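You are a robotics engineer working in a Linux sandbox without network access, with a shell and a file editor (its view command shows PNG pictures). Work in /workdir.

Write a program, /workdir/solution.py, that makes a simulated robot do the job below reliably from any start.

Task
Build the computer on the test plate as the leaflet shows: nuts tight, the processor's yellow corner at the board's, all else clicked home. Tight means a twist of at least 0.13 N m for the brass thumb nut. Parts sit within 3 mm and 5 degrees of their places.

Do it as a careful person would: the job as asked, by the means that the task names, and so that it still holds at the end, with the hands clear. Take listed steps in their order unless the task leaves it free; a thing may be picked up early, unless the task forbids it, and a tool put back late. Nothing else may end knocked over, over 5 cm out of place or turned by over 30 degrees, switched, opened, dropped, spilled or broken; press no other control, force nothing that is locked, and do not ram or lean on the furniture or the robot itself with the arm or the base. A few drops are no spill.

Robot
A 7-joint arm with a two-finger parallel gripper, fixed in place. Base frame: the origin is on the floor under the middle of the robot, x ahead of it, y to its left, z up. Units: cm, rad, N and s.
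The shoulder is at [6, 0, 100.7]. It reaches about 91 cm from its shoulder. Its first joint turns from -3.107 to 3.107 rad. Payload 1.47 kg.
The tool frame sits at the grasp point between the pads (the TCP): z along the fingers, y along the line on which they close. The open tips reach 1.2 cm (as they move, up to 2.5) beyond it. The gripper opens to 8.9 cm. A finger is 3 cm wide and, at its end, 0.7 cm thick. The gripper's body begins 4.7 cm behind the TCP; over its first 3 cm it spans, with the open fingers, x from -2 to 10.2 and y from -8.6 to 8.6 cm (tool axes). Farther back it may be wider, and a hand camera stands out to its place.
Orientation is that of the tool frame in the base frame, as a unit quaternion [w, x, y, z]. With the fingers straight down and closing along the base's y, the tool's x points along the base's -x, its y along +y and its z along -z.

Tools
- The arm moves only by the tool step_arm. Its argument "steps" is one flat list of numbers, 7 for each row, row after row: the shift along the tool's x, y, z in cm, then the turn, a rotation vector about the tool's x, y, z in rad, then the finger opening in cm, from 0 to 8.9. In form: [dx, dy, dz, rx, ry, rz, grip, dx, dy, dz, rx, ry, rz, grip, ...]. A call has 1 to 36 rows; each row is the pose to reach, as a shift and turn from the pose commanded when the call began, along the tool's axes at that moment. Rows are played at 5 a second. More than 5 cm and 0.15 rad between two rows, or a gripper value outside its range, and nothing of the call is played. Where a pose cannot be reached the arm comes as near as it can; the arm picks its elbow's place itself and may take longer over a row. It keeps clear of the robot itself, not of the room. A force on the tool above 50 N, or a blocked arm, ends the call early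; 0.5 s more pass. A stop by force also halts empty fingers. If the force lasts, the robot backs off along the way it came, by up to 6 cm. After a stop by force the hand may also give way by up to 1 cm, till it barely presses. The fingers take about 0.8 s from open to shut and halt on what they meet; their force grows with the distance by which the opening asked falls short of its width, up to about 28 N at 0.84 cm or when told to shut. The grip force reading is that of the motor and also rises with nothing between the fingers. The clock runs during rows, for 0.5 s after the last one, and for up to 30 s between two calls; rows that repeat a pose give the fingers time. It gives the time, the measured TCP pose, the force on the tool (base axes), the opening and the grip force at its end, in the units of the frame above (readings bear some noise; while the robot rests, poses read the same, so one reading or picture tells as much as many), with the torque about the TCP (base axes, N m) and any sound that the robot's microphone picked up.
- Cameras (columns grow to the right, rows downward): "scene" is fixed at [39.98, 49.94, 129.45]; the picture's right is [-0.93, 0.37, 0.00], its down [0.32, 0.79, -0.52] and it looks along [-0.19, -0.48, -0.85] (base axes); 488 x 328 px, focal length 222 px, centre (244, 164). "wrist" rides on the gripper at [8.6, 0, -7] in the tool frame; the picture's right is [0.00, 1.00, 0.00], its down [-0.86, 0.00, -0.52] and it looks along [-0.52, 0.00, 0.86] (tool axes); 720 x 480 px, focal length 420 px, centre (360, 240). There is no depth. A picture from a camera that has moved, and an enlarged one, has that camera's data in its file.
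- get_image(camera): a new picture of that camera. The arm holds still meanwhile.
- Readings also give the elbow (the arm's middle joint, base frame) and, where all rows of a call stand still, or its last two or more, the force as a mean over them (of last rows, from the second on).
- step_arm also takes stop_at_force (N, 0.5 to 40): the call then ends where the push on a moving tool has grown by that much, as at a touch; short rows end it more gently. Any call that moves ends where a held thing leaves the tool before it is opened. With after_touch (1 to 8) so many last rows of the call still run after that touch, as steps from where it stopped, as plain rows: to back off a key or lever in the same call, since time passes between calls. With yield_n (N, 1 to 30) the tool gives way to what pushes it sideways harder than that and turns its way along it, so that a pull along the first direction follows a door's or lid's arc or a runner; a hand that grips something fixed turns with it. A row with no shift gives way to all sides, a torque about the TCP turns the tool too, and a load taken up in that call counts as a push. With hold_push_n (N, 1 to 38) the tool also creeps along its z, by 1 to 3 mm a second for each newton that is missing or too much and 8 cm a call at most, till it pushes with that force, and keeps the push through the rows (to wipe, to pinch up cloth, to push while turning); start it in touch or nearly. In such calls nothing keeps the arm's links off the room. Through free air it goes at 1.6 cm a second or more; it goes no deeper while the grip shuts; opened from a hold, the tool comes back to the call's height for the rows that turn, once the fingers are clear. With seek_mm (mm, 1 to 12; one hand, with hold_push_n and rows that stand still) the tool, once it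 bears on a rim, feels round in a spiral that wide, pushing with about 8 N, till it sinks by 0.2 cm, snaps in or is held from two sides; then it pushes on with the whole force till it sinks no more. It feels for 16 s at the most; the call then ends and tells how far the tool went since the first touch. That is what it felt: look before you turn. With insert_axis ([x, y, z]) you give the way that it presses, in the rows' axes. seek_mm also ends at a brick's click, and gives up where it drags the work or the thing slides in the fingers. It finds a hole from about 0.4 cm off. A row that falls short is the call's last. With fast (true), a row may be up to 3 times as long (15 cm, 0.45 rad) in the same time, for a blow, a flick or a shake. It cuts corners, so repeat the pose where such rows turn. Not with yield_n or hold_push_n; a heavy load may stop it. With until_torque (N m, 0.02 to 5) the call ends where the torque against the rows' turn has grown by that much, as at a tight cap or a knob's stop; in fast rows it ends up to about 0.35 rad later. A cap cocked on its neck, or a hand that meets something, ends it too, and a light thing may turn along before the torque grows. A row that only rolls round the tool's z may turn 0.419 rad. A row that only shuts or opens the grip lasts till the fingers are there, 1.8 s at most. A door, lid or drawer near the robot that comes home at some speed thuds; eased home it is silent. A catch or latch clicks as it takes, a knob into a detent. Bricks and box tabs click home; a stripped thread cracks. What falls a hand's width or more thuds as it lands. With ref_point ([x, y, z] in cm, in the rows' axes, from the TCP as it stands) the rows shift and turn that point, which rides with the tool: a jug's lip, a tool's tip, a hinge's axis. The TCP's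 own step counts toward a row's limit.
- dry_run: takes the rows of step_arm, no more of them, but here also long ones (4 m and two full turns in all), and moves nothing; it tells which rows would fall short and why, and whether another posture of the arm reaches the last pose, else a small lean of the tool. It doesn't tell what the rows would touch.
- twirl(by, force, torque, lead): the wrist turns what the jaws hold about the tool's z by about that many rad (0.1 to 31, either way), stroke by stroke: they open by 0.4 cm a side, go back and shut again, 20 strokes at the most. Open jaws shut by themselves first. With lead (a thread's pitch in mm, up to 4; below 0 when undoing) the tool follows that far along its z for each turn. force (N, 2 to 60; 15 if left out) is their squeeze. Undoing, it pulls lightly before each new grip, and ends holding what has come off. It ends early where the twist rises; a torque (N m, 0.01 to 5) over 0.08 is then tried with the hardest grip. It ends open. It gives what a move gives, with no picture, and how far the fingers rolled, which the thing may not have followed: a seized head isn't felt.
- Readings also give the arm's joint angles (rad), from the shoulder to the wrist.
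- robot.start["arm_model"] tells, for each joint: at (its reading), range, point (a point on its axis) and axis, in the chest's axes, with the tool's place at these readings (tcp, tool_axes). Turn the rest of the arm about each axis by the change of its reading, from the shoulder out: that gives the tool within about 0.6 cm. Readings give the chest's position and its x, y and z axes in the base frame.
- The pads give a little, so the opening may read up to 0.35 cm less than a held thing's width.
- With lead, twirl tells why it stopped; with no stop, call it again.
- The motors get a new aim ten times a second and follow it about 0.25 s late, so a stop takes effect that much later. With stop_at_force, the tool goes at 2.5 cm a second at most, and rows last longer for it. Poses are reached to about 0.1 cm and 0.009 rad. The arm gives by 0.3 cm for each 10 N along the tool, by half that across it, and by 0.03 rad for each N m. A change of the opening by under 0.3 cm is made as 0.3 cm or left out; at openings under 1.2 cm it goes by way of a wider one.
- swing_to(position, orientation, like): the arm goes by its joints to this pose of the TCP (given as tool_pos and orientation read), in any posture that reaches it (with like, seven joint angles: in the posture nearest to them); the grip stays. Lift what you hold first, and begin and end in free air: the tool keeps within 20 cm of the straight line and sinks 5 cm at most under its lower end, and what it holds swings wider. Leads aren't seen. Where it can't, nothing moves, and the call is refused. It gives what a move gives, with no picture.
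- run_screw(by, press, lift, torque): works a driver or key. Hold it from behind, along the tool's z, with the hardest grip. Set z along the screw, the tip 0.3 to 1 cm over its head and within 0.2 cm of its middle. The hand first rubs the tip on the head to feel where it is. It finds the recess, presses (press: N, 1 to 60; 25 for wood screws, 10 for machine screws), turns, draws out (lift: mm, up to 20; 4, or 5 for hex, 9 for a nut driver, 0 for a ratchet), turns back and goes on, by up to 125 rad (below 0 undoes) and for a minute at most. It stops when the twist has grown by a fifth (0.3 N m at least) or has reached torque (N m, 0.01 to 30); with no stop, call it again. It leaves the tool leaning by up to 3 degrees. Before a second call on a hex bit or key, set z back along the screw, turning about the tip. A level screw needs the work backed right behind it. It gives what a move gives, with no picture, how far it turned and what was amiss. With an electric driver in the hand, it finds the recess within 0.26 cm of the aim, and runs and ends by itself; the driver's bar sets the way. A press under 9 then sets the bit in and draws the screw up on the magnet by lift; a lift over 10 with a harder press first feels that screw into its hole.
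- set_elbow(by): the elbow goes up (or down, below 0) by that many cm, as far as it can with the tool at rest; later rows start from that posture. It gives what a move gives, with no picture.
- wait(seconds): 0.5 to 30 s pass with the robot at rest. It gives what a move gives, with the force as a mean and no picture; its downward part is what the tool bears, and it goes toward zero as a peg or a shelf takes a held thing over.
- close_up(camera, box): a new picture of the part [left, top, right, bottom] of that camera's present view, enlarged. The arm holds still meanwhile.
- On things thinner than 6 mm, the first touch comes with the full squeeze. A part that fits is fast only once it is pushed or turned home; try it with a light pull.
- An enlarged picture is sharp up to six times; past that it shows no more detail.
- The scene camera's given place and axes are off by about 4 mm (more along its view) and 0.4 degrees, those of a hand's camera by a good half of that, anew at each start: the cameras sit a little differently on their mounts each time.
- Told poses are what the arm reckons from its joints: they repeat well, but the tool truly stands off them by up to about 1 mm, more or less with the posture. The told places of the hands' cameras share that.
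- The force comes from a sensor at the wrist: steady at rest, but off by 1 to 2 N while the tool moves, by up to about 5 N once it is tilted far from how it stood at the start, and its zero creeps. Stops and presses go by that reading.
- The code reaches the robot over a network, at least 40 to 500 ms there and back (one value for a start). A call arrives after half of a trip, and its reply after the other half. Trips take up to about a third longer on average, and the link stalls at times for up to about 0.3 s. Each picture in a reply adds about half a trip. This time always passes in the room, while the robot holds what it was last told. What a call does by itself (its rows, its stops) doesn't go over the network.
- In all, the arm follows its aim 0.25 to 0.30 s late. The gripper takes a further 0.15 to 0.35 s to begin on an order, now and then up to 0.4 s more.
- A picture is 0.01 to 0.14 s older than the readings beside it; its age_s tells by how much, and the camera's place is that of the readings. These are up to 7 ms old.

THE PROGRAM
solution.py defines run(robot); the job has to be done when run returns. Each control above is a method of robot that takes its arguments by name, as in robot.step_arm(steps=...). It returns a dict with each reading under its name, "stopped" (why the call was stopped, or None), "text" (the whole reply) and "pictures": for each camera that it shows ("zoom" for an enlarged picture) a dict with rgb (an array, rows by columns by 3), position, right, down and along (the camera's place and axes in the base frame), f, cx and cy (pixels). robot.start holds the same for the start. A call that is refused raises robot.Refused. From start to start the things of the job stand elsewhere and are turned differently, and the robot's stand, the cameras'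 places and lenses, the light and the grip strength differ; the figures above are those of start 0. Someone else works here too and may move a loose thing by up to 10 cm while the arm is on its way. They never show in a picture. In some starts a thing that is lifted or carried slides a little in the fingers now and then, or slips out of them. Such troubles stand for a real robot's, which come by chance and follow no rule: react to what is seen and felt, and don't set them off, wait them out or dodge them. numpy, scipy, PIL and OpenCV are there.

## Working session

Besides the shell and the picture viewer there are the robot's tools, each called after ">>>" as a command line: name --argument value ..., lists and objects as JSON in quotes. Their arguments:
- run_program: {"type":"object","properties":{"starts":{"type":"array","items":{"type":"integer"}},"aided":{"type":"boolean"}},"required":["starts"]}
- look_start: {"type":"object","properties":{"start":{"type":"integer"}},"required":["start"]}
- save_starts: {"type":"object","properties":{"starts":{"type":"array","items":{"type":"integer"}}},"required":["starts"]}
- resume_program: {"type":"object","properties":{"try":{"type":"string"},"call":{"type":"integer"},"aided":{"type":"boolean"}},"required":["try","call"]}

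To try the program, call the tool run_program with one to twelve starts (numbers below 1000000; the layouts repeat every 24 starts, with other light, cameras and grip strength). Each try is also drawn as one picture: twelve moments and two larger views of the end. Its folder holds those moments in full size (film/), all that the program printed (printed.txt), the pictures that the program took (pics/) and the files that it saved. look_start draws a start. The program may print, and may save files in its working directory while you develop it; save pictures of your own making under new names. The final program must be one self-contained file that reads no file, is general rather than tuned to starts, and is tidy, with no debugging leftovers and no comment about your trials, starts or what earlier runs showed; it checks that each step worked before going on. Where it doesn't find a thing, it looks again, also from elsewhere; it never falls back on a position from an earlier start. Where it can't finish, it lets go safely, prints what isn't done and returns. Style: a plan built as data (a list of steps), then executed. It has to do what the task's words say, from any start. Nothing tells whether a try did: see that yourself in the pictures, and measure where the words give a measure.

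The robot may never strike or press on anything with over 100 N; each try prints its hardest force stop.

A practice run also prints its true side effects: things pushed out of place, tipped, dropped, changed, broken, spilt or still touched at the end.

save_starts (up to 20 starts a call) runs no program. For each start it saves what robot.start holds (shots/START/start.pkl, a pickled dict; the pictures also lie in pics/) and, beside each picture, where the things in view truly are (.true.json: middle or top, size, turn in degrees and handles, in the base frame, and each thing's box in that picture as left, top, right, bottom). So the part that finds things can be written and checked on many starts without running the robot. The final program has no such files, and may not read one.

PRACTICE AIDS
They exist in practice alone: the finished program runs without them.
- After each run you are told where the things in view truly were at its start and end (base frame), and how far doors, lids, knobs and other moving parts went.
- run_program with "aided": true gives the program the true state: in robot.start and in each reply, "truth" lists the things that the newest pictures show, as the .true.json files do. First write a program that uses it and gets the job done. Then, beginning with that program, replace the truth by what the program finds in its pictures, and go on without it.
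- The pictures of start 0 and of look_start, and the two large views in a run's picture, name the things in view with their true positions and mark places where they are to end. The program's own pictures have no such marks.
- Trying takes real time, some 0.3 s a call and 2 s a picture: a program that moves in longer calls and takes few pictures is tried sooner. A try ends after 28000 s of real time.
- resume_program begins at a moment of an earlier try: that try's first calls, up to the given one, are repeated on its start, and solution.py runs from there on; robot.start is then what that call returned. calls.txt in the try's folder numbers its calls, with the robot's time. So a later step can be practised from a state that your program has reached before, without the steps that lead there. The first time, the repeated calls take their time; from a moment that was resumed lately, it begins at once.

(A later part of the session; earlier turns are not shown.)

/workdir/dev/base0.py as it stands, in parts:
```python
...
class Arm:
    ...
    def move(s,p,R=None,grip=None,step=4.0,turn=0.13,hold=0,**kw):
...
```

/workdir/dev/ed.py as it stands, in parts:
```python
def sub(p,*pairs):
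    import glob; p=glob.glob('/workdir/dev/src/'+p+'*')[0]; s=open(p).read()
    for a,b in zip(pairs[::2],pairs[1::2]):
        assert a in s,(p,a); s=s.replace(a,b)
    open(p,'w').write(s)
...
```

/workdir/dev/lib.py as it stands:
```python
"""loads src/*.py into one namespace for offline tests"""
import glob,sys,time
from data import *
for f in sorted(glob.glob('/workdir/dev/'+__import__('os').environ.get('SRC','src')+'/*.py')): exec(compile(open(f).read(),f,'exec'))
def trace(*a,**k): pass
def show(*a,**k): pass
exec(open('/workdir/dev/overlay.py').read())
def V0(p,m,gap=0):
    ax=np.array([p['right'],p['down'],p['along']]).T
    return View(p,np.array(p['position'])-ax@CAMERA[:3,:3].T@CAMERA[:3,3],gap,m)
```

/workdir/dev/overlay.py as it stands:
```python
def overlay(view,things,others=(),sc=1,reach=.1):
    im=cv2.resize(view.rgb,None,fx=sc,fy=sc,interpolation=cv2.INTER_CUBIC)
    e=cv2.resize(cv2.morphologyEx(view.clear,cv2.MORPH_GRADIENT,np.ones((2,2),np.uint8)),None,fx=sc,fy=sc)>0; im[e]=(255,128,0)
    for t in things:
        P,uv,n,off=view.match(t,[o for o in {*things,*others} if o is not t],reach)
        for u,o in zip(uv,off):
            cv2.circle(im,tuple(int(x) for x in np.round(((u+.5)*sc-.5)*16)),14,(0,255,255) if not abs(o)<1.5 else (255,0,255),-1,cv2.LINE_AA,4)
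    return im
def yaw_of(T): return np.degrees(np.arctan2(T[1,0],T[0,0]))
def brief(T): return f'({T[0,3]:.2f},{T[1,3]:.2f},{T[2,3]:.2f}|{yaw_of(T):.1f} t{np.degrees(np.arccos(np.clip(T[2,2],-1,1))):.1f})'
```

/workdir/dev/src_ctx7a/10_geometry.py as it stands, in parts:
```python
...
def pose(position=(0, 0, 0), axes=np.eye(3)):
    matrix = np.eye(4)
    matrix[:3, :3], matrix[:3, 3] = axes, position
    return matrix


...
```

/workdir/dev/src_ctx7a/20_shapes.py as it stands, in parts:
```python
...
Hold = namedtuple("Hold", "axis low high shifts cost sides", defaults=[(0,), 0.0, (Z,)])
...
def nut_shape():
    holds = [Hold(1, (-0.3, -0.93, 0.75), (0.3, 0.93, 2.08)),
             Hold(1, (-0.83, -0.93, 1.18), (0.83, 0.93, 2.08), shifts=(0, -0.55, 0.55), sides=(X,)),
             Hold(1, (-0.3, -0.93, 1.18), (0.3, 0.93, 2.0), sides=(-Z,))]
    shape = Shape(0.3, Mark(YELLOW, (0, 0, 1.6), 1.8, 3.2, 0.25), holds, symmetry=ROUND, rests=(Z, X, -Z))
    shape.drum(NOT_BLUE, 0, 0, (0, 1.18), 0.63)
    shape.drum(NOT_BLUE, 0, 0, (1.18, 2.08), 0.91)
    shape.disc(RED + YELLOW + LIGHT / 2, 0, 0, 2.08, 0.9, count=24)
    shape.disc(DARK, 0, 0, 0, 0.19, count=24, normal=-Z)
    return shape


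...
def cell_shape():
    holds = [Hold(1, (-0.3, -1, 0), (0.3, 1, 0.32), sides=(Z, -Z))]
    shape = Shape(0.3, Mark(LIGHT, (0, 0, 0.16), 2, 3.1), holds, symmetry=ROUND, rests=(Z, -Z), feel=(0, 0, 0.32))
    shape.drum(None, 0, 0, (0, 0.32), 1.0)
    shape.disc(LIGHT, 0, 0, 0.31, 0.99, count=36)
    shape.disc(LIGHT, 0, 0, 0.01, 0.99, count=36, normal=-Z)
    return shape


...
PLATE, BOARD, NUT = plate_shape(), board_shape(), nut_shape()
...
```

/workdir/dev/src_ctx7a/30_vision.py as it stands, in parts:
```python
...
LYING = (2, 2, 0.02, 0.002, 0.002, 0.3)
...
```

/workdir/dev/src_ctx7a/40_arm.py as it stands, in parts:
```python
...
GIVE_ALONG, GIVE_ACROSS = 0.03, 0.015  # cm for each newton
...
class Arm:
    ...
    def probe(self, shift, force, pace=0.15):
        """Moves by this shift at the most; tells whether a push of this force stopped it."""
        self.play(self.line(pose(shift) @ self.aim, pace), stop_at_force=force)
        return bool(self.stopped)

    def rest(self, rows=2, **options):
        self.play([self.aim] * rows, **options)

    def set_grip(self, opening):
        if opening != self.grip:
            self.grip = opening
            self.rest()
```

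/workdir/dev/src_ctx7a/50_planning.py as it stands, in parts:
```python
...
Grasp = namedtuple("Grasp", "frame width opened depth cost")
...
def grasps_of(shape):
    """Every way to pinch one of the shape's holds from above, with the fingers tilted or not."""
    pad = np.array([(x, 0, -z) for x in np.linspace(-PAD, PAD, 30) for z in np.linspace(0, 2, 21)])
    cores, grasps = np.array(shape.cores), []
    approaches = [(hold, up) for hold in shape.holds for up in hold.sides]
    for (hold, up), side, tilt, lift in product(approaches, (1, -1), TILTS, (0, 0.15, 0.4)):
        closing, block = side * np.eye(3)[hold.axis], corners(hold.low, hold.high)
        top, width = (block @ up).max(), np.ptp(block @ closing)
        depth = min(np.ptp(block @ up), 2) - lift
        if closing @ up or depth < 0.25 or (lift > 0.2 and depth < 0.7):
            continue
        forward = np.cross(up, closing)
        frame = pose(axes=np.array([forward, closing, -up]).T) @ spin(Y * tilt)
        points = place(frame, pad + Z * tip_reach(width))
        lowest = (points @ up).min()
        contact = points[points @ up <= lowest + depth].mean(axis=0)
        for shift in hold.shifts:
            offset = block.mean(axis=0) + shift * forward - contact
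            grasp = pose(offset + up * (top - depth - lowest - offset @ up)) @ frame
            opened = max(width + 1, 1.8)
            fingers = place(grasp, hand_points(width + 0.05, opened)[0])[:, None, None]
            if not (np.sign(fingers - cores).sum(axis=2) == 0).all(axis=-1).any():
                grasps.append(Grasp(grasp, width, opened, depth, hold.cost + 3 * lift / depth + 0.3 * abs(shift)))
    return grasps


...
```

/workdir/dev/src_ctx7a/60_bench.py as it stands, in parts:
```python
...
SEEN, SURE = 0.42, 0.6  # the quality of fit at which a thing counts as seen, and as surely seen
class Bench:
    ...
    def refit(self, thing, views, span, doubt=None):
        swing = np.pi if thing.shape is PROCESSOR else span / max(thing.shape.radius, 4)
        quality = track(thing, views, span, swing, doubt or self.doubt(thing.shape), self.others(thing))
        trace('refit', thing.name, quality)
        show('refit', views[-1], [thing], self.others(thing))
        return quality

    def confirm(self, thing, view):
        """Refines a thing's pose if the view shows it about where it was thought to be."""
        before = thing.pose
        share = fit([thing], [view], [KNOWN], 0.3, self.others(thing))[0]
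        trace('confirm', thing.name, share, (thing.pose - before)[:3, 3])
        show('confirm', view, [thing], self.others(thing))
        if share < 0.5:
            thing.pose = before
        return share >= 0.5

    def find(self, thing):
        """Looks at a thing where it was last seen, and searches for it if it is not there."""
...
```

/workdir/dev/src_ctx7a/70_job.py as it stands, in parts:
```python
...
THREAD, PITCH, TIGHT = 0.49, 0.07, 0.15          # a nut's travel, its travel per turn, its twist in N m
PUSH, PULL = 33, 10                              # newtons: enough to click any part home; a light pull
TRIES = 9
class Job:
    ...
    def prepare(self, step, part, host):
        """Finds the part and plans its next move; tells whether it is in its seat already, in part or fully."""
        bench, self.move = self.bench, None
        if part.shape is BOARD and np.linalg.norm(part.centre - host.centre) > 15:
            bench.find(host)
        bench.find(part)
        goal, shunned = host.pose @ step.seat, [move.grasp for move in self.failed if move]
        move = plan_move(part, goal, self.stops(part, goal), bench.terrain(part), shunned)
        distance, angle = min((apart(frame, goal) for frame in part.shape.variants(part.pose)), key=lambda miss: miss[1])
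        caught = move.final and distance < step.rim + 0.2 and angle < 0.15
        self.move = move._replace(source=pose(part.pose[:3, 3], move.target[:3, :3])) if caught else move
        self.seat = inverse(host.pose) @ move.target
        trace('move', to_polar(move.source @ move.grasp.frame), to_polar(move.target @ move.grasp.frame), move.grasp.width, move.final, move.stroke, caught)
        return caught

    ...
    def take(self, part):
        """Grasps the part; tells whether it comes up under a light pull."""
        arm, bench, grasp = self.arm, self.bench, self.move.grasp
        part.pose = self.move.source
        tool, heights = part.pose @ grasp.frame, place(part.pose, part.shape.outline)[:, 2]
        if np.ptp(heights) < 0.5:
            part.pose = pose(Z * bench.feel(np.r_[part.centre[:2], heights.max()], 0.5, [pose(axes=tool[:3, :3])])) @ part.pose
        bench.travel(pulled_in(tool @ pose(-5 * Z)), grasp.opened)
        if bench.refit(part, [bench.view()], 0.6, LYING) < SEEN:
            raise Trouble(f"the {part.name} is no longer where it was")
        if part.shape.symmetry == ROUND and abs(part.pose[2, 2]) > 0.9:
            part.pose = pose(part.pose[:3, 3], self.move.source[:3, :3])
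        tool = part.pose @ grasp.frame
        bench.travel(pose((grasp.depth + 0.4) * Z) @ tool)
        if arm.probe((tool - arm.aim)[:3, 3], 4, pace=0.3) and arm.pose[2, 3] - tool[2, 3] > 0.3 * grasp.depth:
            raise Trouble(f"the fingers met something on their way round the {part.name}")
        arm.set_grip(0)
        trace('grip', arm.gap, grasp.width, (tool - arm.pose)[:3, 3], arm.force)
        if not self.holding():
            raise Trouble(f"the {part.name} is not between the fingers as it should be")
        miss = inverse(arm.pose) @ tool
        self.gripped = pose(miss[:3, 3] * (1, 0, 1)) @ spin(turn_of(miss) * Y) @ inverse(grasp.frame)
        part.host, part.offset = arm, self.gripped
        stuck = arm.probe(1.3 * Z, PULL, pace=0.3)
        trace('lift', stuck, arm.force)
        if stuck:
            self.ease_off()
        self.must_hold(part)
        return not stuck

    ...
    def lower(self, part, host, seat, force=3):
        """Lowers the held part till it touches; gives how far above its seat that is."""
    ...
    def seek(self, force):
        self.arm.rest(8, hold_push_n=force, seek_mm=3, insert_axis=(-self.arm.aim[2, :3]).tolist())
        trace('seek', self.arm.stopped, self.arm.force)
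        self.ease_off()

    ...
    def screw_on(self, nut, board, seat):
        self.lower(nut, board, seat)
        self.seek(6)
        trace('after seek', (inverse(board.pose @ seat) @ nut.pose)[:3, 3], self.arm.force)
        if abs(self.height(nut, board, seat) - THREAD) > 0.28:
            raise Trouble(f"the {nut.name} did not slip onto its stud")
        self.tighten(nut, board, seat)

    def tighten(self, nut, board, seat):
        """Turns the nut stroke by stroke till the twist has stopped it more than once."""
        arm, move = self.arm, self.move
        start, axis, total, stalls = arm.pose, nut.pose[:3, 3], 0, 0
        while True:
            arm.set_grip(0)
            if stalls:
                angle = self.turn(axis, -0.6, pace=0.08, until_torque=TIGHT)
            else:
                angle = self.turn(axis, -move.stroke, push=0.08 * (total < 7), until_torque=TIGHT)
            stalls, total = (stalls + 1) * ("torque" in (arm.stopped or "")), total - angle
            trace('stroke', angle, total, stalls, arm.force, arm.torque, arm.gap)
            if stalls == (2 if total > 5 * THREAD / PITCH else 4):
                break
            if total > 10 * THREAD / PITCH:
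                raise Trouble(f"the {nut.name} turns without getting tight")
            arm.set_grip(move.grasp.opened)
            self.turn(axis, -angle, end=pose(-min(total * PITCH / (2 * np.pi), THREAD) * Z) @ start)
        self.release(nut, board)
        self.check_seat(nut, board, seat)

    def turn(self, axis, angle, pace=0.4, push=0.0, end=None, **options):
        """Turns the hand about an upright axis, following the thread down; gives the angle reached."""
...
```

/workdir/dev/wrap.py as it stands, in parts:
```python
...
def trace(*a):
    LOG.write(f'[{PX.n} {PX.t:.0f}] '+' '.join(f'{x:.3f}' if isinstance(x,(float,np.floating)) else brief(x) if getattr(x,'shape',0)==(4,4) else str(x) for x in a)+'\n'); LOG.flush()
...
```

```bash
cd /workdir/dev; cat src/30_vision*; cat ed.py; cat tr.sh sl.sh; cat t_flip.py
```

```text
# ------------------------------------------------------------------ the hand

PAD = 1.45  # half the width of a finger
CAMERA = pose((8.53, 0, -7.03), np.array([[0, 1, 0], [-0.8558, 0, -0.5173], [-0.5173, 0, 0.8558]]).T)


def tip_reach(gap):
    """How far beyond the TCP the fingertips are at this opening."""
    return np.interp(gap, [0, 1.2, 2, 3, 4, 5.5, 7, 8.9], [2.42, 2.51, 2.51, 2.47, 2.38, 2.18, 1.83, 1.19])


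def finger_blocks(gap, opened=None):
    """The blocks that the fingers fill, or sweep between two openings, in the tool's frame."""
    tip, outer = tip_reach(gap), (opened or gap) / 2
    sections = [(PAD, 0.73, 0, 1.85), (PAD, 1.3, 1.85, 3.9), (1.1, 2.2, 3.9, 5.5), (1.1, 3.6, 5.5, 7.2)]
    return [((-half, side * gap / 2, tip - end), (half, side * (outer + thickness), tip - start))
            for half, thickness, start, end in sections for side in (-1, 1)]


# ------------------------------------------------------------------ vision

# How firmly a pose is known before a fit: cm along, then rad about, three axes.
LYING = (2, 2, 0.02, 0.002, 0.002, 0.3)
LEANING = (2, 2, 0.4, 0.15, 0.15, 0.3)
FREE_HEIGHT = (2, 2, 3, 0.002, 0.002, 0.3)


class View:
    """One wrist picture. All views share the error of the camera's mount."""

    def __init__(self, picture, tcp, gap, mount):
        axes = Rotation.from_matrix(np.transpose([picture["right"], picture["down"], picture["along"]])).as_matrix()
        self.tool = pose(tcp, axes @ CAMERA[:3, :3].T)
        self.told, self.mount = self.tool @ CAMERA, mount
        self.f, self.middle = picture["f"], np.array([picture["cx"], picture["cy"]]) - 0.5
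        self.rgb, self.layers = picture["rgb"], {}
        self.smooth = np.float16(cv2.GaussianBlur(self.rgb.astype(np.float32), (0, 0), 0.7))
        self.clear = np.pad(np.ones(np.subtract(self.rgb.shape[:2], 8), np.uint8), 4)
        for block in finger_blocks(gap):
            outline = cv2.convexHull(self.project(place(self.tool, corners(*block)))[0].astype(np.int32))
            cv2.fillConvexPoly(self.clear, outline, 0)
            cv2.polylines(self.clear, [outline], True, 0, 8)

    @property
    def camera(self):
        return self.told @ self.mount

    def project(self, points):
        local = place(inverse(self.camera), points)
        depth = np.maximum(local[..., 2], 0.5)
        return self.f * local[..., :2] / depth[..., None] + self.middle, depth

    def on_level(self, pixel, level):
        camera = self.camera
        ray = camera[:3, :3] @ np.r_[(pixel - self.middle) / self.f, 1]
        return camera[:3, 3] + ray * (level - camera[2, 3]) / min(ray[2], -0.05)

    def index(self, pixels):
        """Row and column of the nearest pixels; the picture's border is never clear."""
        rounded = np.clip(np.rint(pixels), 0, np.subtract(self.clear.shape[::-1], 1)).astype(int)
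        return rounded[..., 1], rounded[..., 0]

    def shows(self, thing):
        return self.clear[self.index(self.project(place(thing.pose, thing.shape.outline))[0])].any()

    def channels(self, blur=0.7):
        """The channels that cues refer to, blurred by so many pixels; much blurred ones at half the size."""
        if blur not in self.layers:
            stride = 1 + (blur > 2)
            red, green, blue = cv2.split(cv2.GaussianBlur(self.rgb.astype(np.float32), (0, 0), blur)[::stride, ::stride])
            total = red + green + blue + 30
            hues = [2 * (red - green) / total, 2 * (2 * green - red - blue) / total,
                    1.5 * (red + green - 2 * blue) / total]
            self.layers[blur] = np.float16(cv2.merge([0.45 * np.log(total), *hues, -np.hypot(hues[1], hues[2])]))
        return self.layers[blur]

    def values(self, pixels, blur):
        """The channels at these pixels, blurred by about so much, and whether the pixels are in the clear."""
        layer = self.channels(0.7 * 2 ** max(0, round(np.log2(blur / 0.7))))
        (rows, columns), stride = self.index(pixels), round(len(self.clear) / len(layer))
        return np.float32(layer[rows // stride, columns // stride]), self.clear[rows, columns]

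    def outline(self, shape, frame, others=(), limit=None):
        """The shape's outline from here: points, pixels, inward normals in the picture, cues."""
        eye = self.camera[:3, 3]
        edges = shape.edges
        sight = place(inverse(frame), eye) - edges[:, :3]
        first, second = ((edges[:, k:k + 3] * unit(sight)).sum(1) for k in (6, 9))
        keep = np.where(edges[:, 9:12].any(axis=1), (first > 0) != (second > 0), first > 0.35)
        edges, sight = edges[keep], sight[keep]
        if limit and len(edges) > limit:
            chosen = np.linspace(0, len(edges) - 1, limit).astype(int)
            edges, sight = edges[chosen], sight[chosen]
        across = unit(np.cross(edges[:, 3:6], sight))
        across *= np.sign((across * edges[:, 12:15]).sum(1, keepdims=True))
        points = place(frame, edges[:, :3] + edges[:, 20:] * (edges[:, 12:15] - across))
        pixels = self.project(points)[0]
        along = unit(self.project(points + 0.01 * edges[:, 3:6] @ frame[:3, :3].T)[0] - pixels)
        normals = along[:, ::-1] * (1, -1)
        inner = self.project(points + 0.01 * across @ frame[:3, :3].T)[0] - pixels
        normals *= np.sign((inner * normals).sum(1, keepdims=True))
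        seen = ~hidden(points, eye, shape.cores, frame)
        for other in others:
            seen[seen] = ~hidden(points[seen], eye, other.shape.hulls, other.pose)
        return points[seen], pixels[seen], normals[seen], edges[seen, 15:20]

    def match(self, thing, others, reach):
        """Looks for each outline point's edge within reach: first by its cue, then finely by colour."""
        outline = self.outline(thing.shape, thing.pose, others)
        points, pixels, normals, cues = (column[self.clear[self.index(outline[1])] > 0] for column in outline)
        if len(points) == 0:
            return points, pixels, normals, np.zeros(0)
        span = max(3, int(reach * self.f / np.median(self.project(points)[1])))
        steps = np.arange(-span - 4, span + 5)
        probes = [(pixels + aside * normals[:, ::-1] * (1, -1))[:, None] + steps[:, None] * normals[:, None]
                  for aside in (-1.5, 0, 1.5)]
        cue_slopes, colour_slopes = (np.gradient(np.mean([sampled(layer, probe) for probe in probes], axis=0), axis=1)
                                     for layer in (self.channels(), self.smooth))
        slopes = np.einsum("nsc,nc->ns", cue_slopes, cues)
        best = 4 + (slopes * np.exp(-0.5 * (steps / span) ** 2))[:, 4:-4].argmax(axis=1)
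        each = np.arange(len(best))
        found = (slopes[each, best] > 0.018) & (abs(steps[best]) < span)
        around = colour_slopes[each[:, None], best[:, None] + np.arange(-3, 4)]
        slopes = np.einsum("nsc,nc->ns", around, around[:, 2:5].sum(axis=1))
        top = 1 + slopes[:, 1:-1].argmax(axis=1)
        before, peak, after = (slopes[each, top + k] for k in (-1, 0, 1))
        share = np.clip(0.5 * (before - after) / np.minimum(before - 2 * peak + after, -1e-9), -0.5, 0.5)
        return points, pixels, normals, np.where(found, steps[best] + top - 3 + share, np.nan)

    def blobs(self, mark, level):
        """Points at this height where the picture has a patch of about the mark's colour and size."""
        scale = self.f / (self.camera[2, 3] - level)
        shrink = max(1.0, mark.width * scale / 8)
        layer = np.float32(self.channels()) @ np.float32(mark.cue)
        layer = cv2.resize(np.where(self.clear, layer, np.percentile(layer, 25)), None, fx=1 / shrink, fy=1 / shrink,
                           interpolation=cv2.INTER_AREA)
        width = mark.width * scale / shrink
        contrast = cv2.GaussianBlur(layer, (0, 0), width / 6) - cv2.GaussianBlur(layer, (0, 0), width * 1.2)
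        found = []
        for threshold in (0.4, 0.2, 0.1):
            patches = (contrast > threshold) & (layer > mark.least)
            _, _, stats, centres = cv2.connectedComponentsWithStats(patches.astype(np.uint8))
            for area, centre in zip(stats[1:, 4] * (shrink / scale) ** 2, (centres[1:] + 0.5) * shrink - 0.5):
                point = self.on_level(centre, level)
                if (0.3 < area / mark.area < 2.5 and self.clear[self.index(centre)]
                        and all(np.linalg.norm(point - other) > mark.width / 3 for other in found)):
                    found.append(point)
        return found


def sampled(layer, pixels):
    """The layer's values between its pixels."""
    pixels = np.clip(pixels, 0, np.subtract(layer.shape[1::-1], 1.001))
    (x, y), (right, down) = np.moveaxis(pixels.astype(int), -1, 0), np.moveaxis(pixels % 1, -1, 0)[..., None]
    return ((layer[y, x] * (1 - right) + layer[y, x + 1] * right) * (1 - down)
            + (layer[y + 1, x] * (1 - right) + layer[y + 1, x + 1] * right) * down)


def hidden(points, eye, blocks, frame):
    """Which points these blocks, given by their limits in a frame, hide from the eye."""
    back = inverse(frame)
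    local = place(back, points)[:, None, None]
    ray = place(back, eye) - local
    crossings = (np.array(blocks) - local) / np.where(abs(ray) < 1e-9, 1e-9, ray)
    enter, leave = crossings.min(axis=2).max(axis=2), crossings.max(axis=2).min(axis=2)
    return ((leave > np.maximum(enter, 0.002)) & (enter < 1)).any(axis=1)


def contrast(shape, frame, views, step, shifts=np.zeros((1, 3))):
    """How much contrast an outline has, from -1 to 1, with the pose moved by each of the shifts."""
    pivot = place(frame, shape.mark.centre)
    total, count, most = 0, 0, 1
    for view in views:
        _, pixels, normals, cues = view.outline(shape, frame, limit=160)
        middle, depth = view.project(pivot)
        probe = max(1.5, 0.8 * step * view.f / depth)
        moved = pixels + (view.project(pivot + shifts)[0] - middle)[:, None]
        (inner, inner_seen), (outer, outer_seen) = (view.values(moved + side * probe * normals, probe / 2.5)
                                                    for side in (1, -1))
        seen = inner_seen & outer_seen
        total = total + (np.clip(np.einsum("snc,nc->sn", inner - outer, cues) / 0.25, -1, 1) * seen).sum(axis=1)
        count, most = count + seen.sum(axis=1), max(most, len(pixels))
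    return total / np.maximum(count, 0.6 * most)


def search(shape, frame, views, step, turns, shifts):
    """Of all these turns and shifts of a pose, the one whose outline has the most contrast: (score, pose)."""
    frames = [turned(frame, turn, place(frame, shape.mark.centre)) for turn in turns]
    scores = np.array([contrast(shape, trial, views, step, shifts) for trial in frames])
    turn, shift = np.unravel_index(scores.argmax(), scores.shape)
    return scores.max(), pose(shifts[shift]) @ frames[turn]


def sweep(shape, frame, views, span, swing, step):
    """Searches by sliding a pose on its level and turning it about the vertical."""
    line = np.arange(-round(span / step), round(span / step) + 1) * step
    if shape.symmetry > 1 and abs(frame[2, 2]) > 0.9:
        swing = 0 if shape.symmetry == ROUND else min(swing, np.pi / shape.symmetry)
    yaws = swing * (2 * spaced(2 * swing * shape.radius, step) - 1)
    return search(shape, frame, views, step, np.outer(yaws, Z), np.array(list(product(line, line, [0]))))


def tumble(shape, frame, views):
    """Searches by tipping a pose about each of its axes in turn while moving it every way."""
    halves, counts = np.ptp(shape.outline, axis=0) / 2, np.arange(-2, 3)
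    levers = np.sqrt((halves ** 2).sum() - halves ** 2)
    for step, axis in product(coarse_step(shape) * np.array([1, 1, 0.7, 0.4]), np.argsort(levers)):
        turns = np.outer(counts * step / levers[axis], frame[:3, axis])
        frame = search(shape, frame, views, step, turns, step * np.array(list(product(counts, repeat=3))))[1]
    return frame


def fit(things, views, doubts, reach, others=(), axes=np.eye(3), calibrate=False):
    """Refines the things' poses, and if asked the camera's mount, on the edges in the views.

    Gives for each thing the share of its outline in sight that lies on an edge."""
    size = 6 * len(things) + 6
    frame = np.kron(np.eye(2), axes)
    prior = np.zeros((size, size))
    for k, doubt in enumerate(doubts):
        prior[6 * k:6 * k + 6, 6 * k:6 * k + 6] = frame @ np.diag(np.power(doubt, -2.0)) @ frame.T
    prior[-6:, -6:] = np.diag((np.array([0.2, 0.2, 0.4, 0.004, 0.004, 0.004]) * (calibrate or 1e-5)) ** -2.0)
    moved = np.zeros(size)
    for reach in reach * np.array([1, 0.7, 0.5, 0.3, 0.2, 0.1]):
        rows, errors, weights, scales, shares = [], [], [], [], []
        for k, thing in enumerate(things):
            near = [other for other in {*things, *others} - {thing}
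                    if np.linalg.norm(other.centre - thing.centre) < other.shape.radius + thing.shape.radius + 3]
            fitting, in_sight = 0, 0
            for view in views:
                points, pixels, normals, offsets = view.match(thing, near, reach)
                in_sight += len(points)
                good = np.isfinite(offsets)
                points, pixels, normals, offsets = points[good], pixels[good], normals[good], offsets[good]
                camera, pixel_size = view.camera, view.project(points)[1] / view.f
                fitting += (abs(offsets) < np.maximum(1.2, 0.06 / pixel_size)).sum()
                local = np.c_[normals, -(normals * (pixels - view.middle)).sum(axis=1) / view.f]
                slope = local @ camera[:3, :3].T
                row = np.zeros((len(points), size))
                row[:, 6 * k:6 * k + 6] = np.c_[slope, np.cross(points - thing.centre, slope)]
                row[:, -6:] = -np.c_[local, np.cross(place(inverse(camera), points), local)]
                noise = np.maximum(0.025, 0.6 * pixel_size)
                rows.append(row)
                errors.append(offsets * pixel_size)
                weights.append(min(1, 20 / max(len(points), 1)) / noise ** 2)
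                scales.append(np.maximum(noise * 1.3, reach / 2))
            shares.append(fitting / max(in_sight, 12))
        rows, errors, weights, scales = map(np.concatenate, (rows, errors, weights, scales))
        step = np.zeros(size)
        for _ in range(4):
            robust = weights / (1 + ((errors - rows @ step) / scales) ** 2) ** 2
            step = np.linalg.solve(rows.T @ (rows * robust[:, None]) + prior, rows.T @ (errors * robust) - prior @ moved)
        moved += step
        frames = [pose(change[:3]) @ turned(thing.pose, change[3:], thing.centre)
                  for thing, change in zip(things, step.reshape(-1, 6))]
        for thing, frame in zip(things, frames):
            thing.pose = frame
        if calibrate:
            views[0].mount[:] = views[0].mount @ pose(step[-6:-3]) @ spin(step[-3:])
    return shares


def coarse_step(shape):
    return np.clip(shape.radius / 14, 0.2, 1.0)


def refine(thing, views, doubt, others):
    """Fits a thing that is nearly in place. Gives how well it fits, up to 1."""
    step = coarse_step(thing.shape)
    share = fit([thing], views, [doubt], max(step / 2, 0.2), others)[0]
    return (share + contrast(thing.shape, thing.pose, views, step / 2.5)[0]) / 2


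def track(thing, views, span, swing, doubt=LYING, others=()):
    """Finds a thing near where it is thought to be. Gives how well it fits there."""
    step = coarse_step(thing.shape)
    frame = sweep(thing.shape, thing.pose, views, span, swing, step)[1]
    thing.pose = sweep(thing.shape, frame, views, step, 1.5 * step / thing.shape.radius, step / 2.5)[1]
    return refine(thing, views, doubt, others)


def detect(shape, up, views, level, levels, others, doubt):
    """All places where the views may show this shape with this side up, as (quality, thing).

    levels(point) are the heights of what a thing there might lie on; level is a typical one."""
    step, rest, guesses = coarse_step(shape), shape.resting(up), []
    mark = place(rest, shape.mark.centre)
    for view in views:
        for blob in view.blobs(shape.mark, level + mark[2]):
            for height in levels(blob):
                point = view.on_level(view.project(blob)[0], height + mark[2])
                guesses.append(sweep(shape, pose(point - mark) @ rest, [view], 4 * step, np.pi, step))
    found = []
    for score, frame in best_first(guesses):
        if score < 0.2 or len(found) == 16:
            break
        if not any(np.less(apart(frame, twin.pose), (0.6, 0.4)).all() for _, twin in found):
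            thing = Thing("", shape, frame)
            found.append((track(thing, [view for view in views if view.shows(thing)], 2 * step, 0.1, doubt, others), thing))
    return found


def best_first(hits):
    return sorted(hits, key=lambda hit: -hit[0])


def distinct(hits):
    """The best hit of each place."""
    kept = []
    for quality, thing in best_first(hits):
        if all(np.linalg.norm(thing.centre - other.centre) > thing.shape.mark.width for _, other in kept):
            kept.append((quality, thing))
    return kept


def is_new(thing, known):
    return all(other.shape is not thing.shape or np.linalg.norm(other.centre - thing.centre) > 1.5 for other in known)


def shows_plus(cell, views):
    """Whether the upper face of the coin cell has the plus sign."""
    flipped = cell.pose[2, 2] < 0
    face = cell.pose @ (spin(X * np.pi) if flipped else at(z=0.32))
    score = sweep(PLUS, face, views, 0.16, np.pi, 0.04)[0]
    trace('plus', np.array([score * 100]))
    return score > 0.17
def sub(p,*pairs):
    import glob; p=glob.glob('/workdir/dev/src/'+p+'*')[0]; s=open(p).read()
    for a,b in zip(pairs[::2],pairs[1::2]):
        assert a in s,(p,a); s=s.replace(a,b)
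    open(p,'w').write(s)
def between(p,a,b,new):
    import glob; p=glob.glob('/workdir/dev/src/'+p+'*')[0]; s=open(p).read()
    i=s.index(a); j=s.index(b,i) if b else len(s); open(p,'w').write(s[:i]+new+s[j:])
for d in /workdir/runs/$1_*; do echo "== $(basename $d)"; grep -E "TROUBLE|GAVE|END|Error|FOUND|thud|crack|blocked" $d/log.txt | sed 's/   see //; s/the arm was stopped on its way/STOP/; s/; the commanded.*//; s/true-est=//' | cut -c1-125 ; done
# sl.sh RUN [from [to]] : short log
awk -v a=${2:-0} -v b=${3:-99999} '{n=substr($1,2)+0; if (n>=a && n<=b) print}' /workdir/runs/$1/log.txt | grep -vE "   see (survey|confirm|hover|trouble|found|refit)|stroke|candidate|confirm |eased| lift False|\] seek None" | cut -c1-${W:-170}
from dropcrop import *
import lib
def tr(*a):
    if a[0]=='plan': print('   ',*[round(float(x),1) if isinstance(x,(float,np.floating)) else x for x in a[2:]],end='')
lib.trace=tr
r='/workdir/runs/030_start12'; S=state(r,-1); b=bench_of(S); b.ground=np.unpackbits(S['ground']).reshape(MAP_CELLS)>0
job=Job.__new__(Job); job.bench=b
for name,xy,up,yaw in eval(sys.argv[1]):
    part=b.things[name]; old=part.pose; step=[s for s in PLAN if s.part==name][0]; goal=b.things[step.host].pose@step.seat
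    part.pose=at(*xy,b.level,yaw)@part.shape.resting(up); print(name,xy,up,yaw)
    for k in range(4):
        t0=time.time()
        try: m=plan_move(part,goal,job.stops(part,goal),b.terrain(part),[])
        except Trouble as t:
            print('  no way; grasps',len(grasps_of(part.shape)),'source finite',np.isfinite(grasp_costs(part.shape,part.shape.variants(part.pose),b.terrain(part))).sum()); break
        print('  from',to_polar(m.source@m.grasp.frame).round(2)[[0,3,4,5]],'to',to_polar(m.target@m.grasp.frame).round(2)[[0,3,4,5]],'up',m.target[2,:3].round(2),'low %.1f'%(place(m.target,part.shape.outline)[:,2].min()-b.level),'w %.1f d %.1f'%(m.grasp.width,m.grasp.depth),'%.0fs'%(time.time()-t0))
        part.pose=m.target
        if m.final: break
        if abs(m.target[2,2])%1>.1 and abs(m.target[2,2])<.9:
            u=X if part.shape is not CELL else Z; f=m.target
            ax=f[:3,2]*(1,1,0); part.pose=at(*f[:2,3],b.level,np.arctan2(-ax[1],-ax[0]))@part.shape.resting(u)
    part.pose=old
```

```bash
cd /workdir/dev; cat > e31.py <<'EOF'
from ed import *
sub('70',
'PUSH, PULL = 33, 10 ', 'PUSH, PULL = 33, 7  ',
'''        self.lower(nut, board, seat)
        self.seek(6)
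''','''        if self.lower(nut, board, seat) > THREAD + 0.17:
            self.seek(6)
''',
'''        """Turns the nut stroke by stroke till the twist has stopped it more than once."""''',
'''        """Turns the nut stroke by stroke till the twist has stopped it more than once.

        Between strokes the hand moves over by as much as the stud was pushing it aside."""''',
'''            if total > 10 * THREAD / PITCH:''','''            if total > 14 * THREAD / PITCH:''',
'''            arm.set_grip(move.grasp.opened)
            self.turn(axis, -angle, end=''','''            gripping = arm.force
            arm.set_grip(move.grasp.opened)
            aside = GIVE_ACROSS * (gripping - arm.force) * (1, 1, 0)
            trace('aside', aside * 10)
            axis, start = axis + aside, pose(aside) @ start
            self.turn(axis, -angle, end=''',
'''        if part.shape is BOARD and np.linalg.norm(part.centre - host.centre) > 15:
            bench.find(host)
''','''        if np.linalg.norm(part.centre - host.centre) > 15 if part.shape is BOARD else self.failed:
            bench.find(host)
''',
'''        if arm.probe((tool - arm.aim)[:3, 3], 4, pace=0.3) and arm.pose[2, 3] - tool[2, 3] > 0.3 * grasp.depth:
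            raise''','''        if not arm.probe((tool - arm.aim)[:3, 3], 4, pace=0.3):
            arm.settle(tool)
        if arm.pose[2, 3] - tool[2, 3] > 0.1 + 0.2 * grasp.depth:
            raise''')
sub('40','''    def rest(self''','''    def settle(self, goal):
        """Makes up for the little by which the arm stops short of a pose."""
        for _ in range(2):
            miss = (goal - self.pose)[:3, 3]
            trace('settle', miss * 10)
            if np.linalg.norm(miss) < 0.03 or self.probe(miss, 3):
                return

    def rest(self''')
sub('60','''        if share < 0.5:
            thing.pose = before
        return share >= 0.5
''','''        if share >= 0.5 or self.refit(thing, [view], 1, LYING) > SURE:
            return True
        thing.pose = before
        return False
''')
sub('20','''    holds = [Hold(1, (-0.3, -1, 0), (0.3, 1, 0.32), sides=(Z, -Z))]''',
'''    holds = [Hold(1, (-0.3, -1, -0.05), (0.3, 1, 0.32)), Hold(1, (-0.3, -1, 0), (0.3, 1, 0.32), cost=0.5, sides=(Z, -Z))]''',
'''             Hold(1, (-0.3, -0.93, 1.18), (0.3, 0.93, 2.0), sides=(-Z,))]''',
'''             Hold(1, (-0.3, -0.93, 1.18), (0.3, 0.93, 2.0), sides=(-Z,)),
             Hold(1, (-0.3, -0.93, 1.18), (0.3, 0.93, 2.0), shifts=(-0.9, 0.9), cost=3, sides=(Z, -Z)),
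             Hold(1, (-0.3, -0.63, 0), (0.3, 0.63, 1.1), shifts=(0, -0.9, 0.9), cost=3, sides=(-Z,))]''')
sub('50','''                grasps.append(Grasp(grasp, width, opened, depth, hold.cost + 3 * lift / depth + 0.3 * abs(shift)))''',
'''                cost = hold.cost + 3 * lift / depth + 0.3 * abs(shift) + (depth < 0.5) * min(15 * abs(tilt), 1)
                grasps.append(Grasp(grasp, width, opened, depth, cost))''')
EOF
python3 e31.py; cat build.py; cat dropcrop.py | head -40; python3 build.py dev >/dev/null; python3 t_flip.py "[('fourth nut',(46.2,11.7),-Z,0)]"
```

```text
"""build.py final | dev [extra.py] [resume=RUN:CALL]"""
import sys,glob,re
src=''.join(open(f).read() for f in sorted(glob.glob('/workdir/dev/src/*.py')))
if sys.argv[1]=='final':
    out=''.join(l for l in src.splitlines(True) if not re.match(r'\s*(trace|show|keep)\(',l))
else:
    out=src+open('/workdir/dev/overlay.py').read()+'CALL0=0\n'+open('/workdir/dev/wrap.py').read()
    for a in sys.argv[2:]:
        if a.startswith('resume='):
            run,call=a[7:].split(':'); d=f'/workdir/runs/{run}'
            out+=f'CALL0={call}\nSTATE="{d}/state{int(call):04d}.pkl"\ndef main(robot):\n    job=Job(robot); job.carry_out(restore(job,STATE))\n'
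        else: out+=open('/workdir/dev/'+a).read()
compile(out,'s','exec'); open('/workdir/solution.py','w').write(out); print(len(out.splitlines()),'lines')
from lib import *
from drops import *
import gzip
from PIL import Image
KEY={'coin cell':'coin cell','processor':'processor','dongle':'purple licence dongle','first memory module':'red memory module','second memory module':'red memory module','graphics card':'blue graphics card','first nut':'brass thumb nut','second nut':'brass thumb nut','third nut':'brass thumb nut','power module':'yellow power module','heat sink':'heat sink','fan':'processor fan'}
def load_pic(f):
    p=json.load(open(f[:-4]+'.json')); p['rgb']=np.array(Image.open(f).convert('RGB')); return p
def state(r,k=0): return pickle.load(gzip.open(sorted(glob.glob(r+'/state*.pkl'))[k]))
def case(s,name,run='025'):
    r=f'/workdir/runs/{run}_start{s}'; S=state(r); pm=picmap(r)
    rec=[x for x in json.load(open(r+'/drops.json')) if x['name']==name][0]
    V=[View(load_pic(pm[p['n']]),p['tcp'],p['gap'],S['mount']) for p in rec['pics']]
    p0=[p for n,sh,p,h in S['things'] if n==name][0]
    T=[t for p in rec['pics'] for t in p['truth'] if t['name']==KEY[name]]
    t=min(T,key=lambda t:np.linalg.norm(np.array(t['centre'])-p0[:3,3]))
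    return V,t,S
def crop(v,c,half,S):
    u,d=v.project(np.array(c,float)); w=half*v.f/d; k=S/(2*w)
    M=np.array([[k,0,S/2-k*u[0]],[0,k,S/2-k*u[1]]]); return cv2.warpAffine(v.rgb,M,(S,S),flags=cv2.INTER_CUBIC)
if __name__=='__main__':
    rows=[]
    for k in (0,1,2):
        rows.append(np.hstack([crop(case(s,'coin cell')[0][k],case(s,'coin cell')[1]['centre'],2.2,200) for s in (4,9,11,12,18)]+[crop(case(s,'processor')[0][k],case(s,'processor')[1]['centre'],3,200) for s in (12,)]))
    rows.append(np.hstack([crop(case(s,n)[0][2],case(s,n)[1]['centre'],h,400) for s,n,h in ((18,'graphics card',7),(11,'second memory module',7.5),(9,'dongle',3))]))
    Image.fromarray((255*(np.vstack(rows)/255)**.75).astype(np.uint8)).save('/workdir/view/a.png')
    print(case(18,'graphics card')[1]); print(case(18,'coin cell')[1])
def runview(r,n,mount=None):
    r='/workdir/runs/'+r if '/' not in r else r
    L=[l for l in open(r+'/mycalls.txt') if int(l.split()[0])<n][-1]
    tcp=eval(L.split(' p=')[1].split(']')[0]+']'); gap=float(L.split(' g=')[1].split('/')[0])
    return View(load_pic(picmap(r)[n]),tcp,gap,state(r)['mount'] if mount is None else mount)
def bench_of(S):
    b=Bench(object()); b.level=S['level']; b.mount[:]=S['mount']; b.clutter=S['clutter'].astype(np.float32)
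    for n,sh,p,h in S['things']: b.things[n]=Thing(n,globals()[sh],p)
    return b
def out(ims,cols,gamma=.8):
    while len(ims)%cols: ims.append(ims[0]*0)
    Image.fromarray((255*(np.vstack([np.hstack(ims[k:k+cols]) for k in range(0,len(ims),cols)])/255)**gamma).astype(np.uint8)).save('/workdir/view/a.png')
fourth nut (46.2, 11.7) [-0. -0. -1.] 0
    to 23 cost 5.4 5.0 ahead 30.6 direct inf  from [42.24 -0.33  0.11  1.26] to [54.18  0.16 -0.83  0.19] up [ 0.93  0.   -0.37] low 0.3 w 1.3 d 1.1 53s
    to 10 cost 0.2 0.2 ahead 26.4 direct inf  from [56.92 -0.   -0.    0.18] to [49.66 -0.   -0.    0.25] up [1. 0. 0.] low 0.0 w 1.9 d 1.5 10s
    to 1 cost 1.7 12.0 ahead 8.2 direct inf  from [50.76 -0.13  0.51  0.25] to [54.64 -0.11 -1.04 -0.1 ] up [0. 0. 1.] low 0.0 w 1.9 d 1.5 11s
    to 0 cost 0.6 2.5 ahead 0.0 direct 3.2  from [56.85 -0.   -0.   -0.1 ] to [56.08  0.    0.    2.5 ] up [-0.  0.  1.] low 2.3 w 1.9 d 0.9 4s
```

```bash
cd /workdir/dev; cat > e32.py <<'EOF'
from ed import *
sub('70','''        if arm.pose[2, 3] - tool[2, 3] > 0.1 + 0.2 * grasp.depth:
''','''        elif arm.pose[2, 3] - tool[2, 3] > 0.3 * grasp.depth:
''')
EOF
python3 e32.py; python3 build.py dev; df -h /workdir | tail -1; du -sh /workdir/runs; nproc; free -m; cat wrap.py
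```

```text
1842 lines
/dev/vda        252G  4.1G   78G   5% /
2.5G	/workdir/runs
2
               total        used        free      shared  buff/cache   available
Mem:            3984         382        3514          13         322        3602
Swap:              0           0           0

# ================= DEV WRAPPER =================
import pickle, time, traceback
np.set_printoptions(precision=2, suppress=True, linewidth=200)
class Proxy:
    def __init__(s, robot):
        s.r=robot; s.n=CALL0; s.Refused=robot.Refused; s.start=robot.start; s.t=0; s.truth={}; s.last=None; s.pics=0
        if 'tool_pos' not in s.start: s.start=robot.wait(seconds=.5); s.n+=1
    def __getattr__(s, name):
        def call(**kw):
            r=getattr(s.r,name)(**kw); s.n+=1; s.t=r.get('time',s.t); s.last=r
            if name in('get_image','close_up'): s.seen=r.get('truth',[]); s.pics+=1
            else:
                ex=[l[:160] for l in r['text'].split('\n') if l and not l.startswith(('chest','elbow','joint','time','tool_pos','orient','ft_','wrist_','finger_','grasp_','mean'))]
                o={k:v for k,v in kw.items() if k not in('steps','position','orientation','like')}
                CALLS.write(f"{s.n} {s.t} {name} n={len(kw.get('steps',[]))//7} {o} p={r['tool_pos']} F={r.get('mean force',r['ft_force'])} T={r['wrist_torque']} g={r['finger_gap']}/{r['grasp_force']} q={np.array(r['joint angles'])} {ex}\n"); CALLS.flush()
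                if any(('heard' in e or 'short' in e or 'left' in e) for e in ex): trace('   !',[e[:110] for e in ex])
            return r
        return call
def trace(*a):
    LOG.write(f'[{PX.n} {PX.t:.0f}] '+' '.join(f'{x:.3f}' if isinstance(x,(float,np.floating)) else brief(x) if getattr(x,'shape',0)==(4,4) else str(x) for x in a)+'\n'); LOG.flush()
TRUE={'plate':'test plate','board':'motherboard','nut':'thumb nut','processor':'processor','cell':'coin cell','sink':'heat sink','fan':'processor fan','memory':'memory','dongle':'dongle','power':'power module','card':'graphics'}
def truth_of(t):
    k=[v for k,v in TRUE.items() if k in t.name]
    c=place(t.pose,(t.shape.outline.min(0)+t.shape.outline.max(0))/2)
    L=[x for x in getattr(PX,'seen',[]) if k and (x['name'].endswith(k[-1]) or k[-1] in('memory','graphics') and k[-1] in x['name'])]
    if not L: return ''
    x=min(L,key=lambda x:np.linalg.norm(np.array(x['centre'])-c))
    return f" true-est={np.array(x['centre'])-c} yaw={x.get('yaw')} tilt={x.get('tilt')}"
def show(tag,view,things,others=()):
    cv2.imwrite(f'v{PX.n:04d}_{tag}.jpg',overlay(view,things,others)[...,::-1],[cv2.IMWRITE_JPEG_QUALITY,88])
    for t in things: trace('   see',tag,t.name,t.pose,truth_of(t))
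def keep(job,pending):
    S=dict(level=job.bench.level,mount=job.bench.mount,clutter=job.bench.clutter.astype(np.float16),done=len(PLAN)-len(pending),ground=np.packbits(job.bench.ground),grip=job.arm.grip,
           things=[(t.name,[k for k,v in globals().items() if v is t.shape][0],t.pose,t.host.name if isinstance(t.host,Thing) else None) for t in job.bench.things.values()])
    import gzip; pickle.dump(S,gzip.open(f'state{PX.n:04d}.pkl','wb',1)); trace('STATE',PX.n,S['done'])
def restore(job,path):
    import gzip; S=pickle.load(gzip.open(path)); b=job.bench; b.level=S['level']; b.mount[:]=S['mount']; b.clutter=S['clutter'].astype(np.float32); b.explore=lambda:None; job.arm.grip=S['grip']
    if 'ground' in S: b.ground=np.unpackbits(S['ground']).reshape(MAP_CELLS)>0
    for n,sh,p,h in S['things']: b.things[n]=Thing(n,globals()[sh],p)
    for n,sh,p,h in S['things']:
        if h: b.things[n].put_on(b.things[h])
    return PLAN[S['done'] if isinstance(S['done'],int) else len(S['done']):]
real_run=globals().get('run')
def run(robot):
    global PX,LOG,CALLS
    LOG=open('log.txt','w'); CALLS=open('mycalls.txt','w'); PX=Proxy(robot); t0=time.process_time()
    try: main(PX)
    except Exception: trace(traceback.format_exc()); print(traceback.format_exc()[-700:])
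    import resource; trace('END cpu',time.process_time()-t0,'pics',PX.pics,'MB',resource.getrusage(0).ru_maxrss//1024); print('end',PX.t)
def main(robot): real_run(robot)
```

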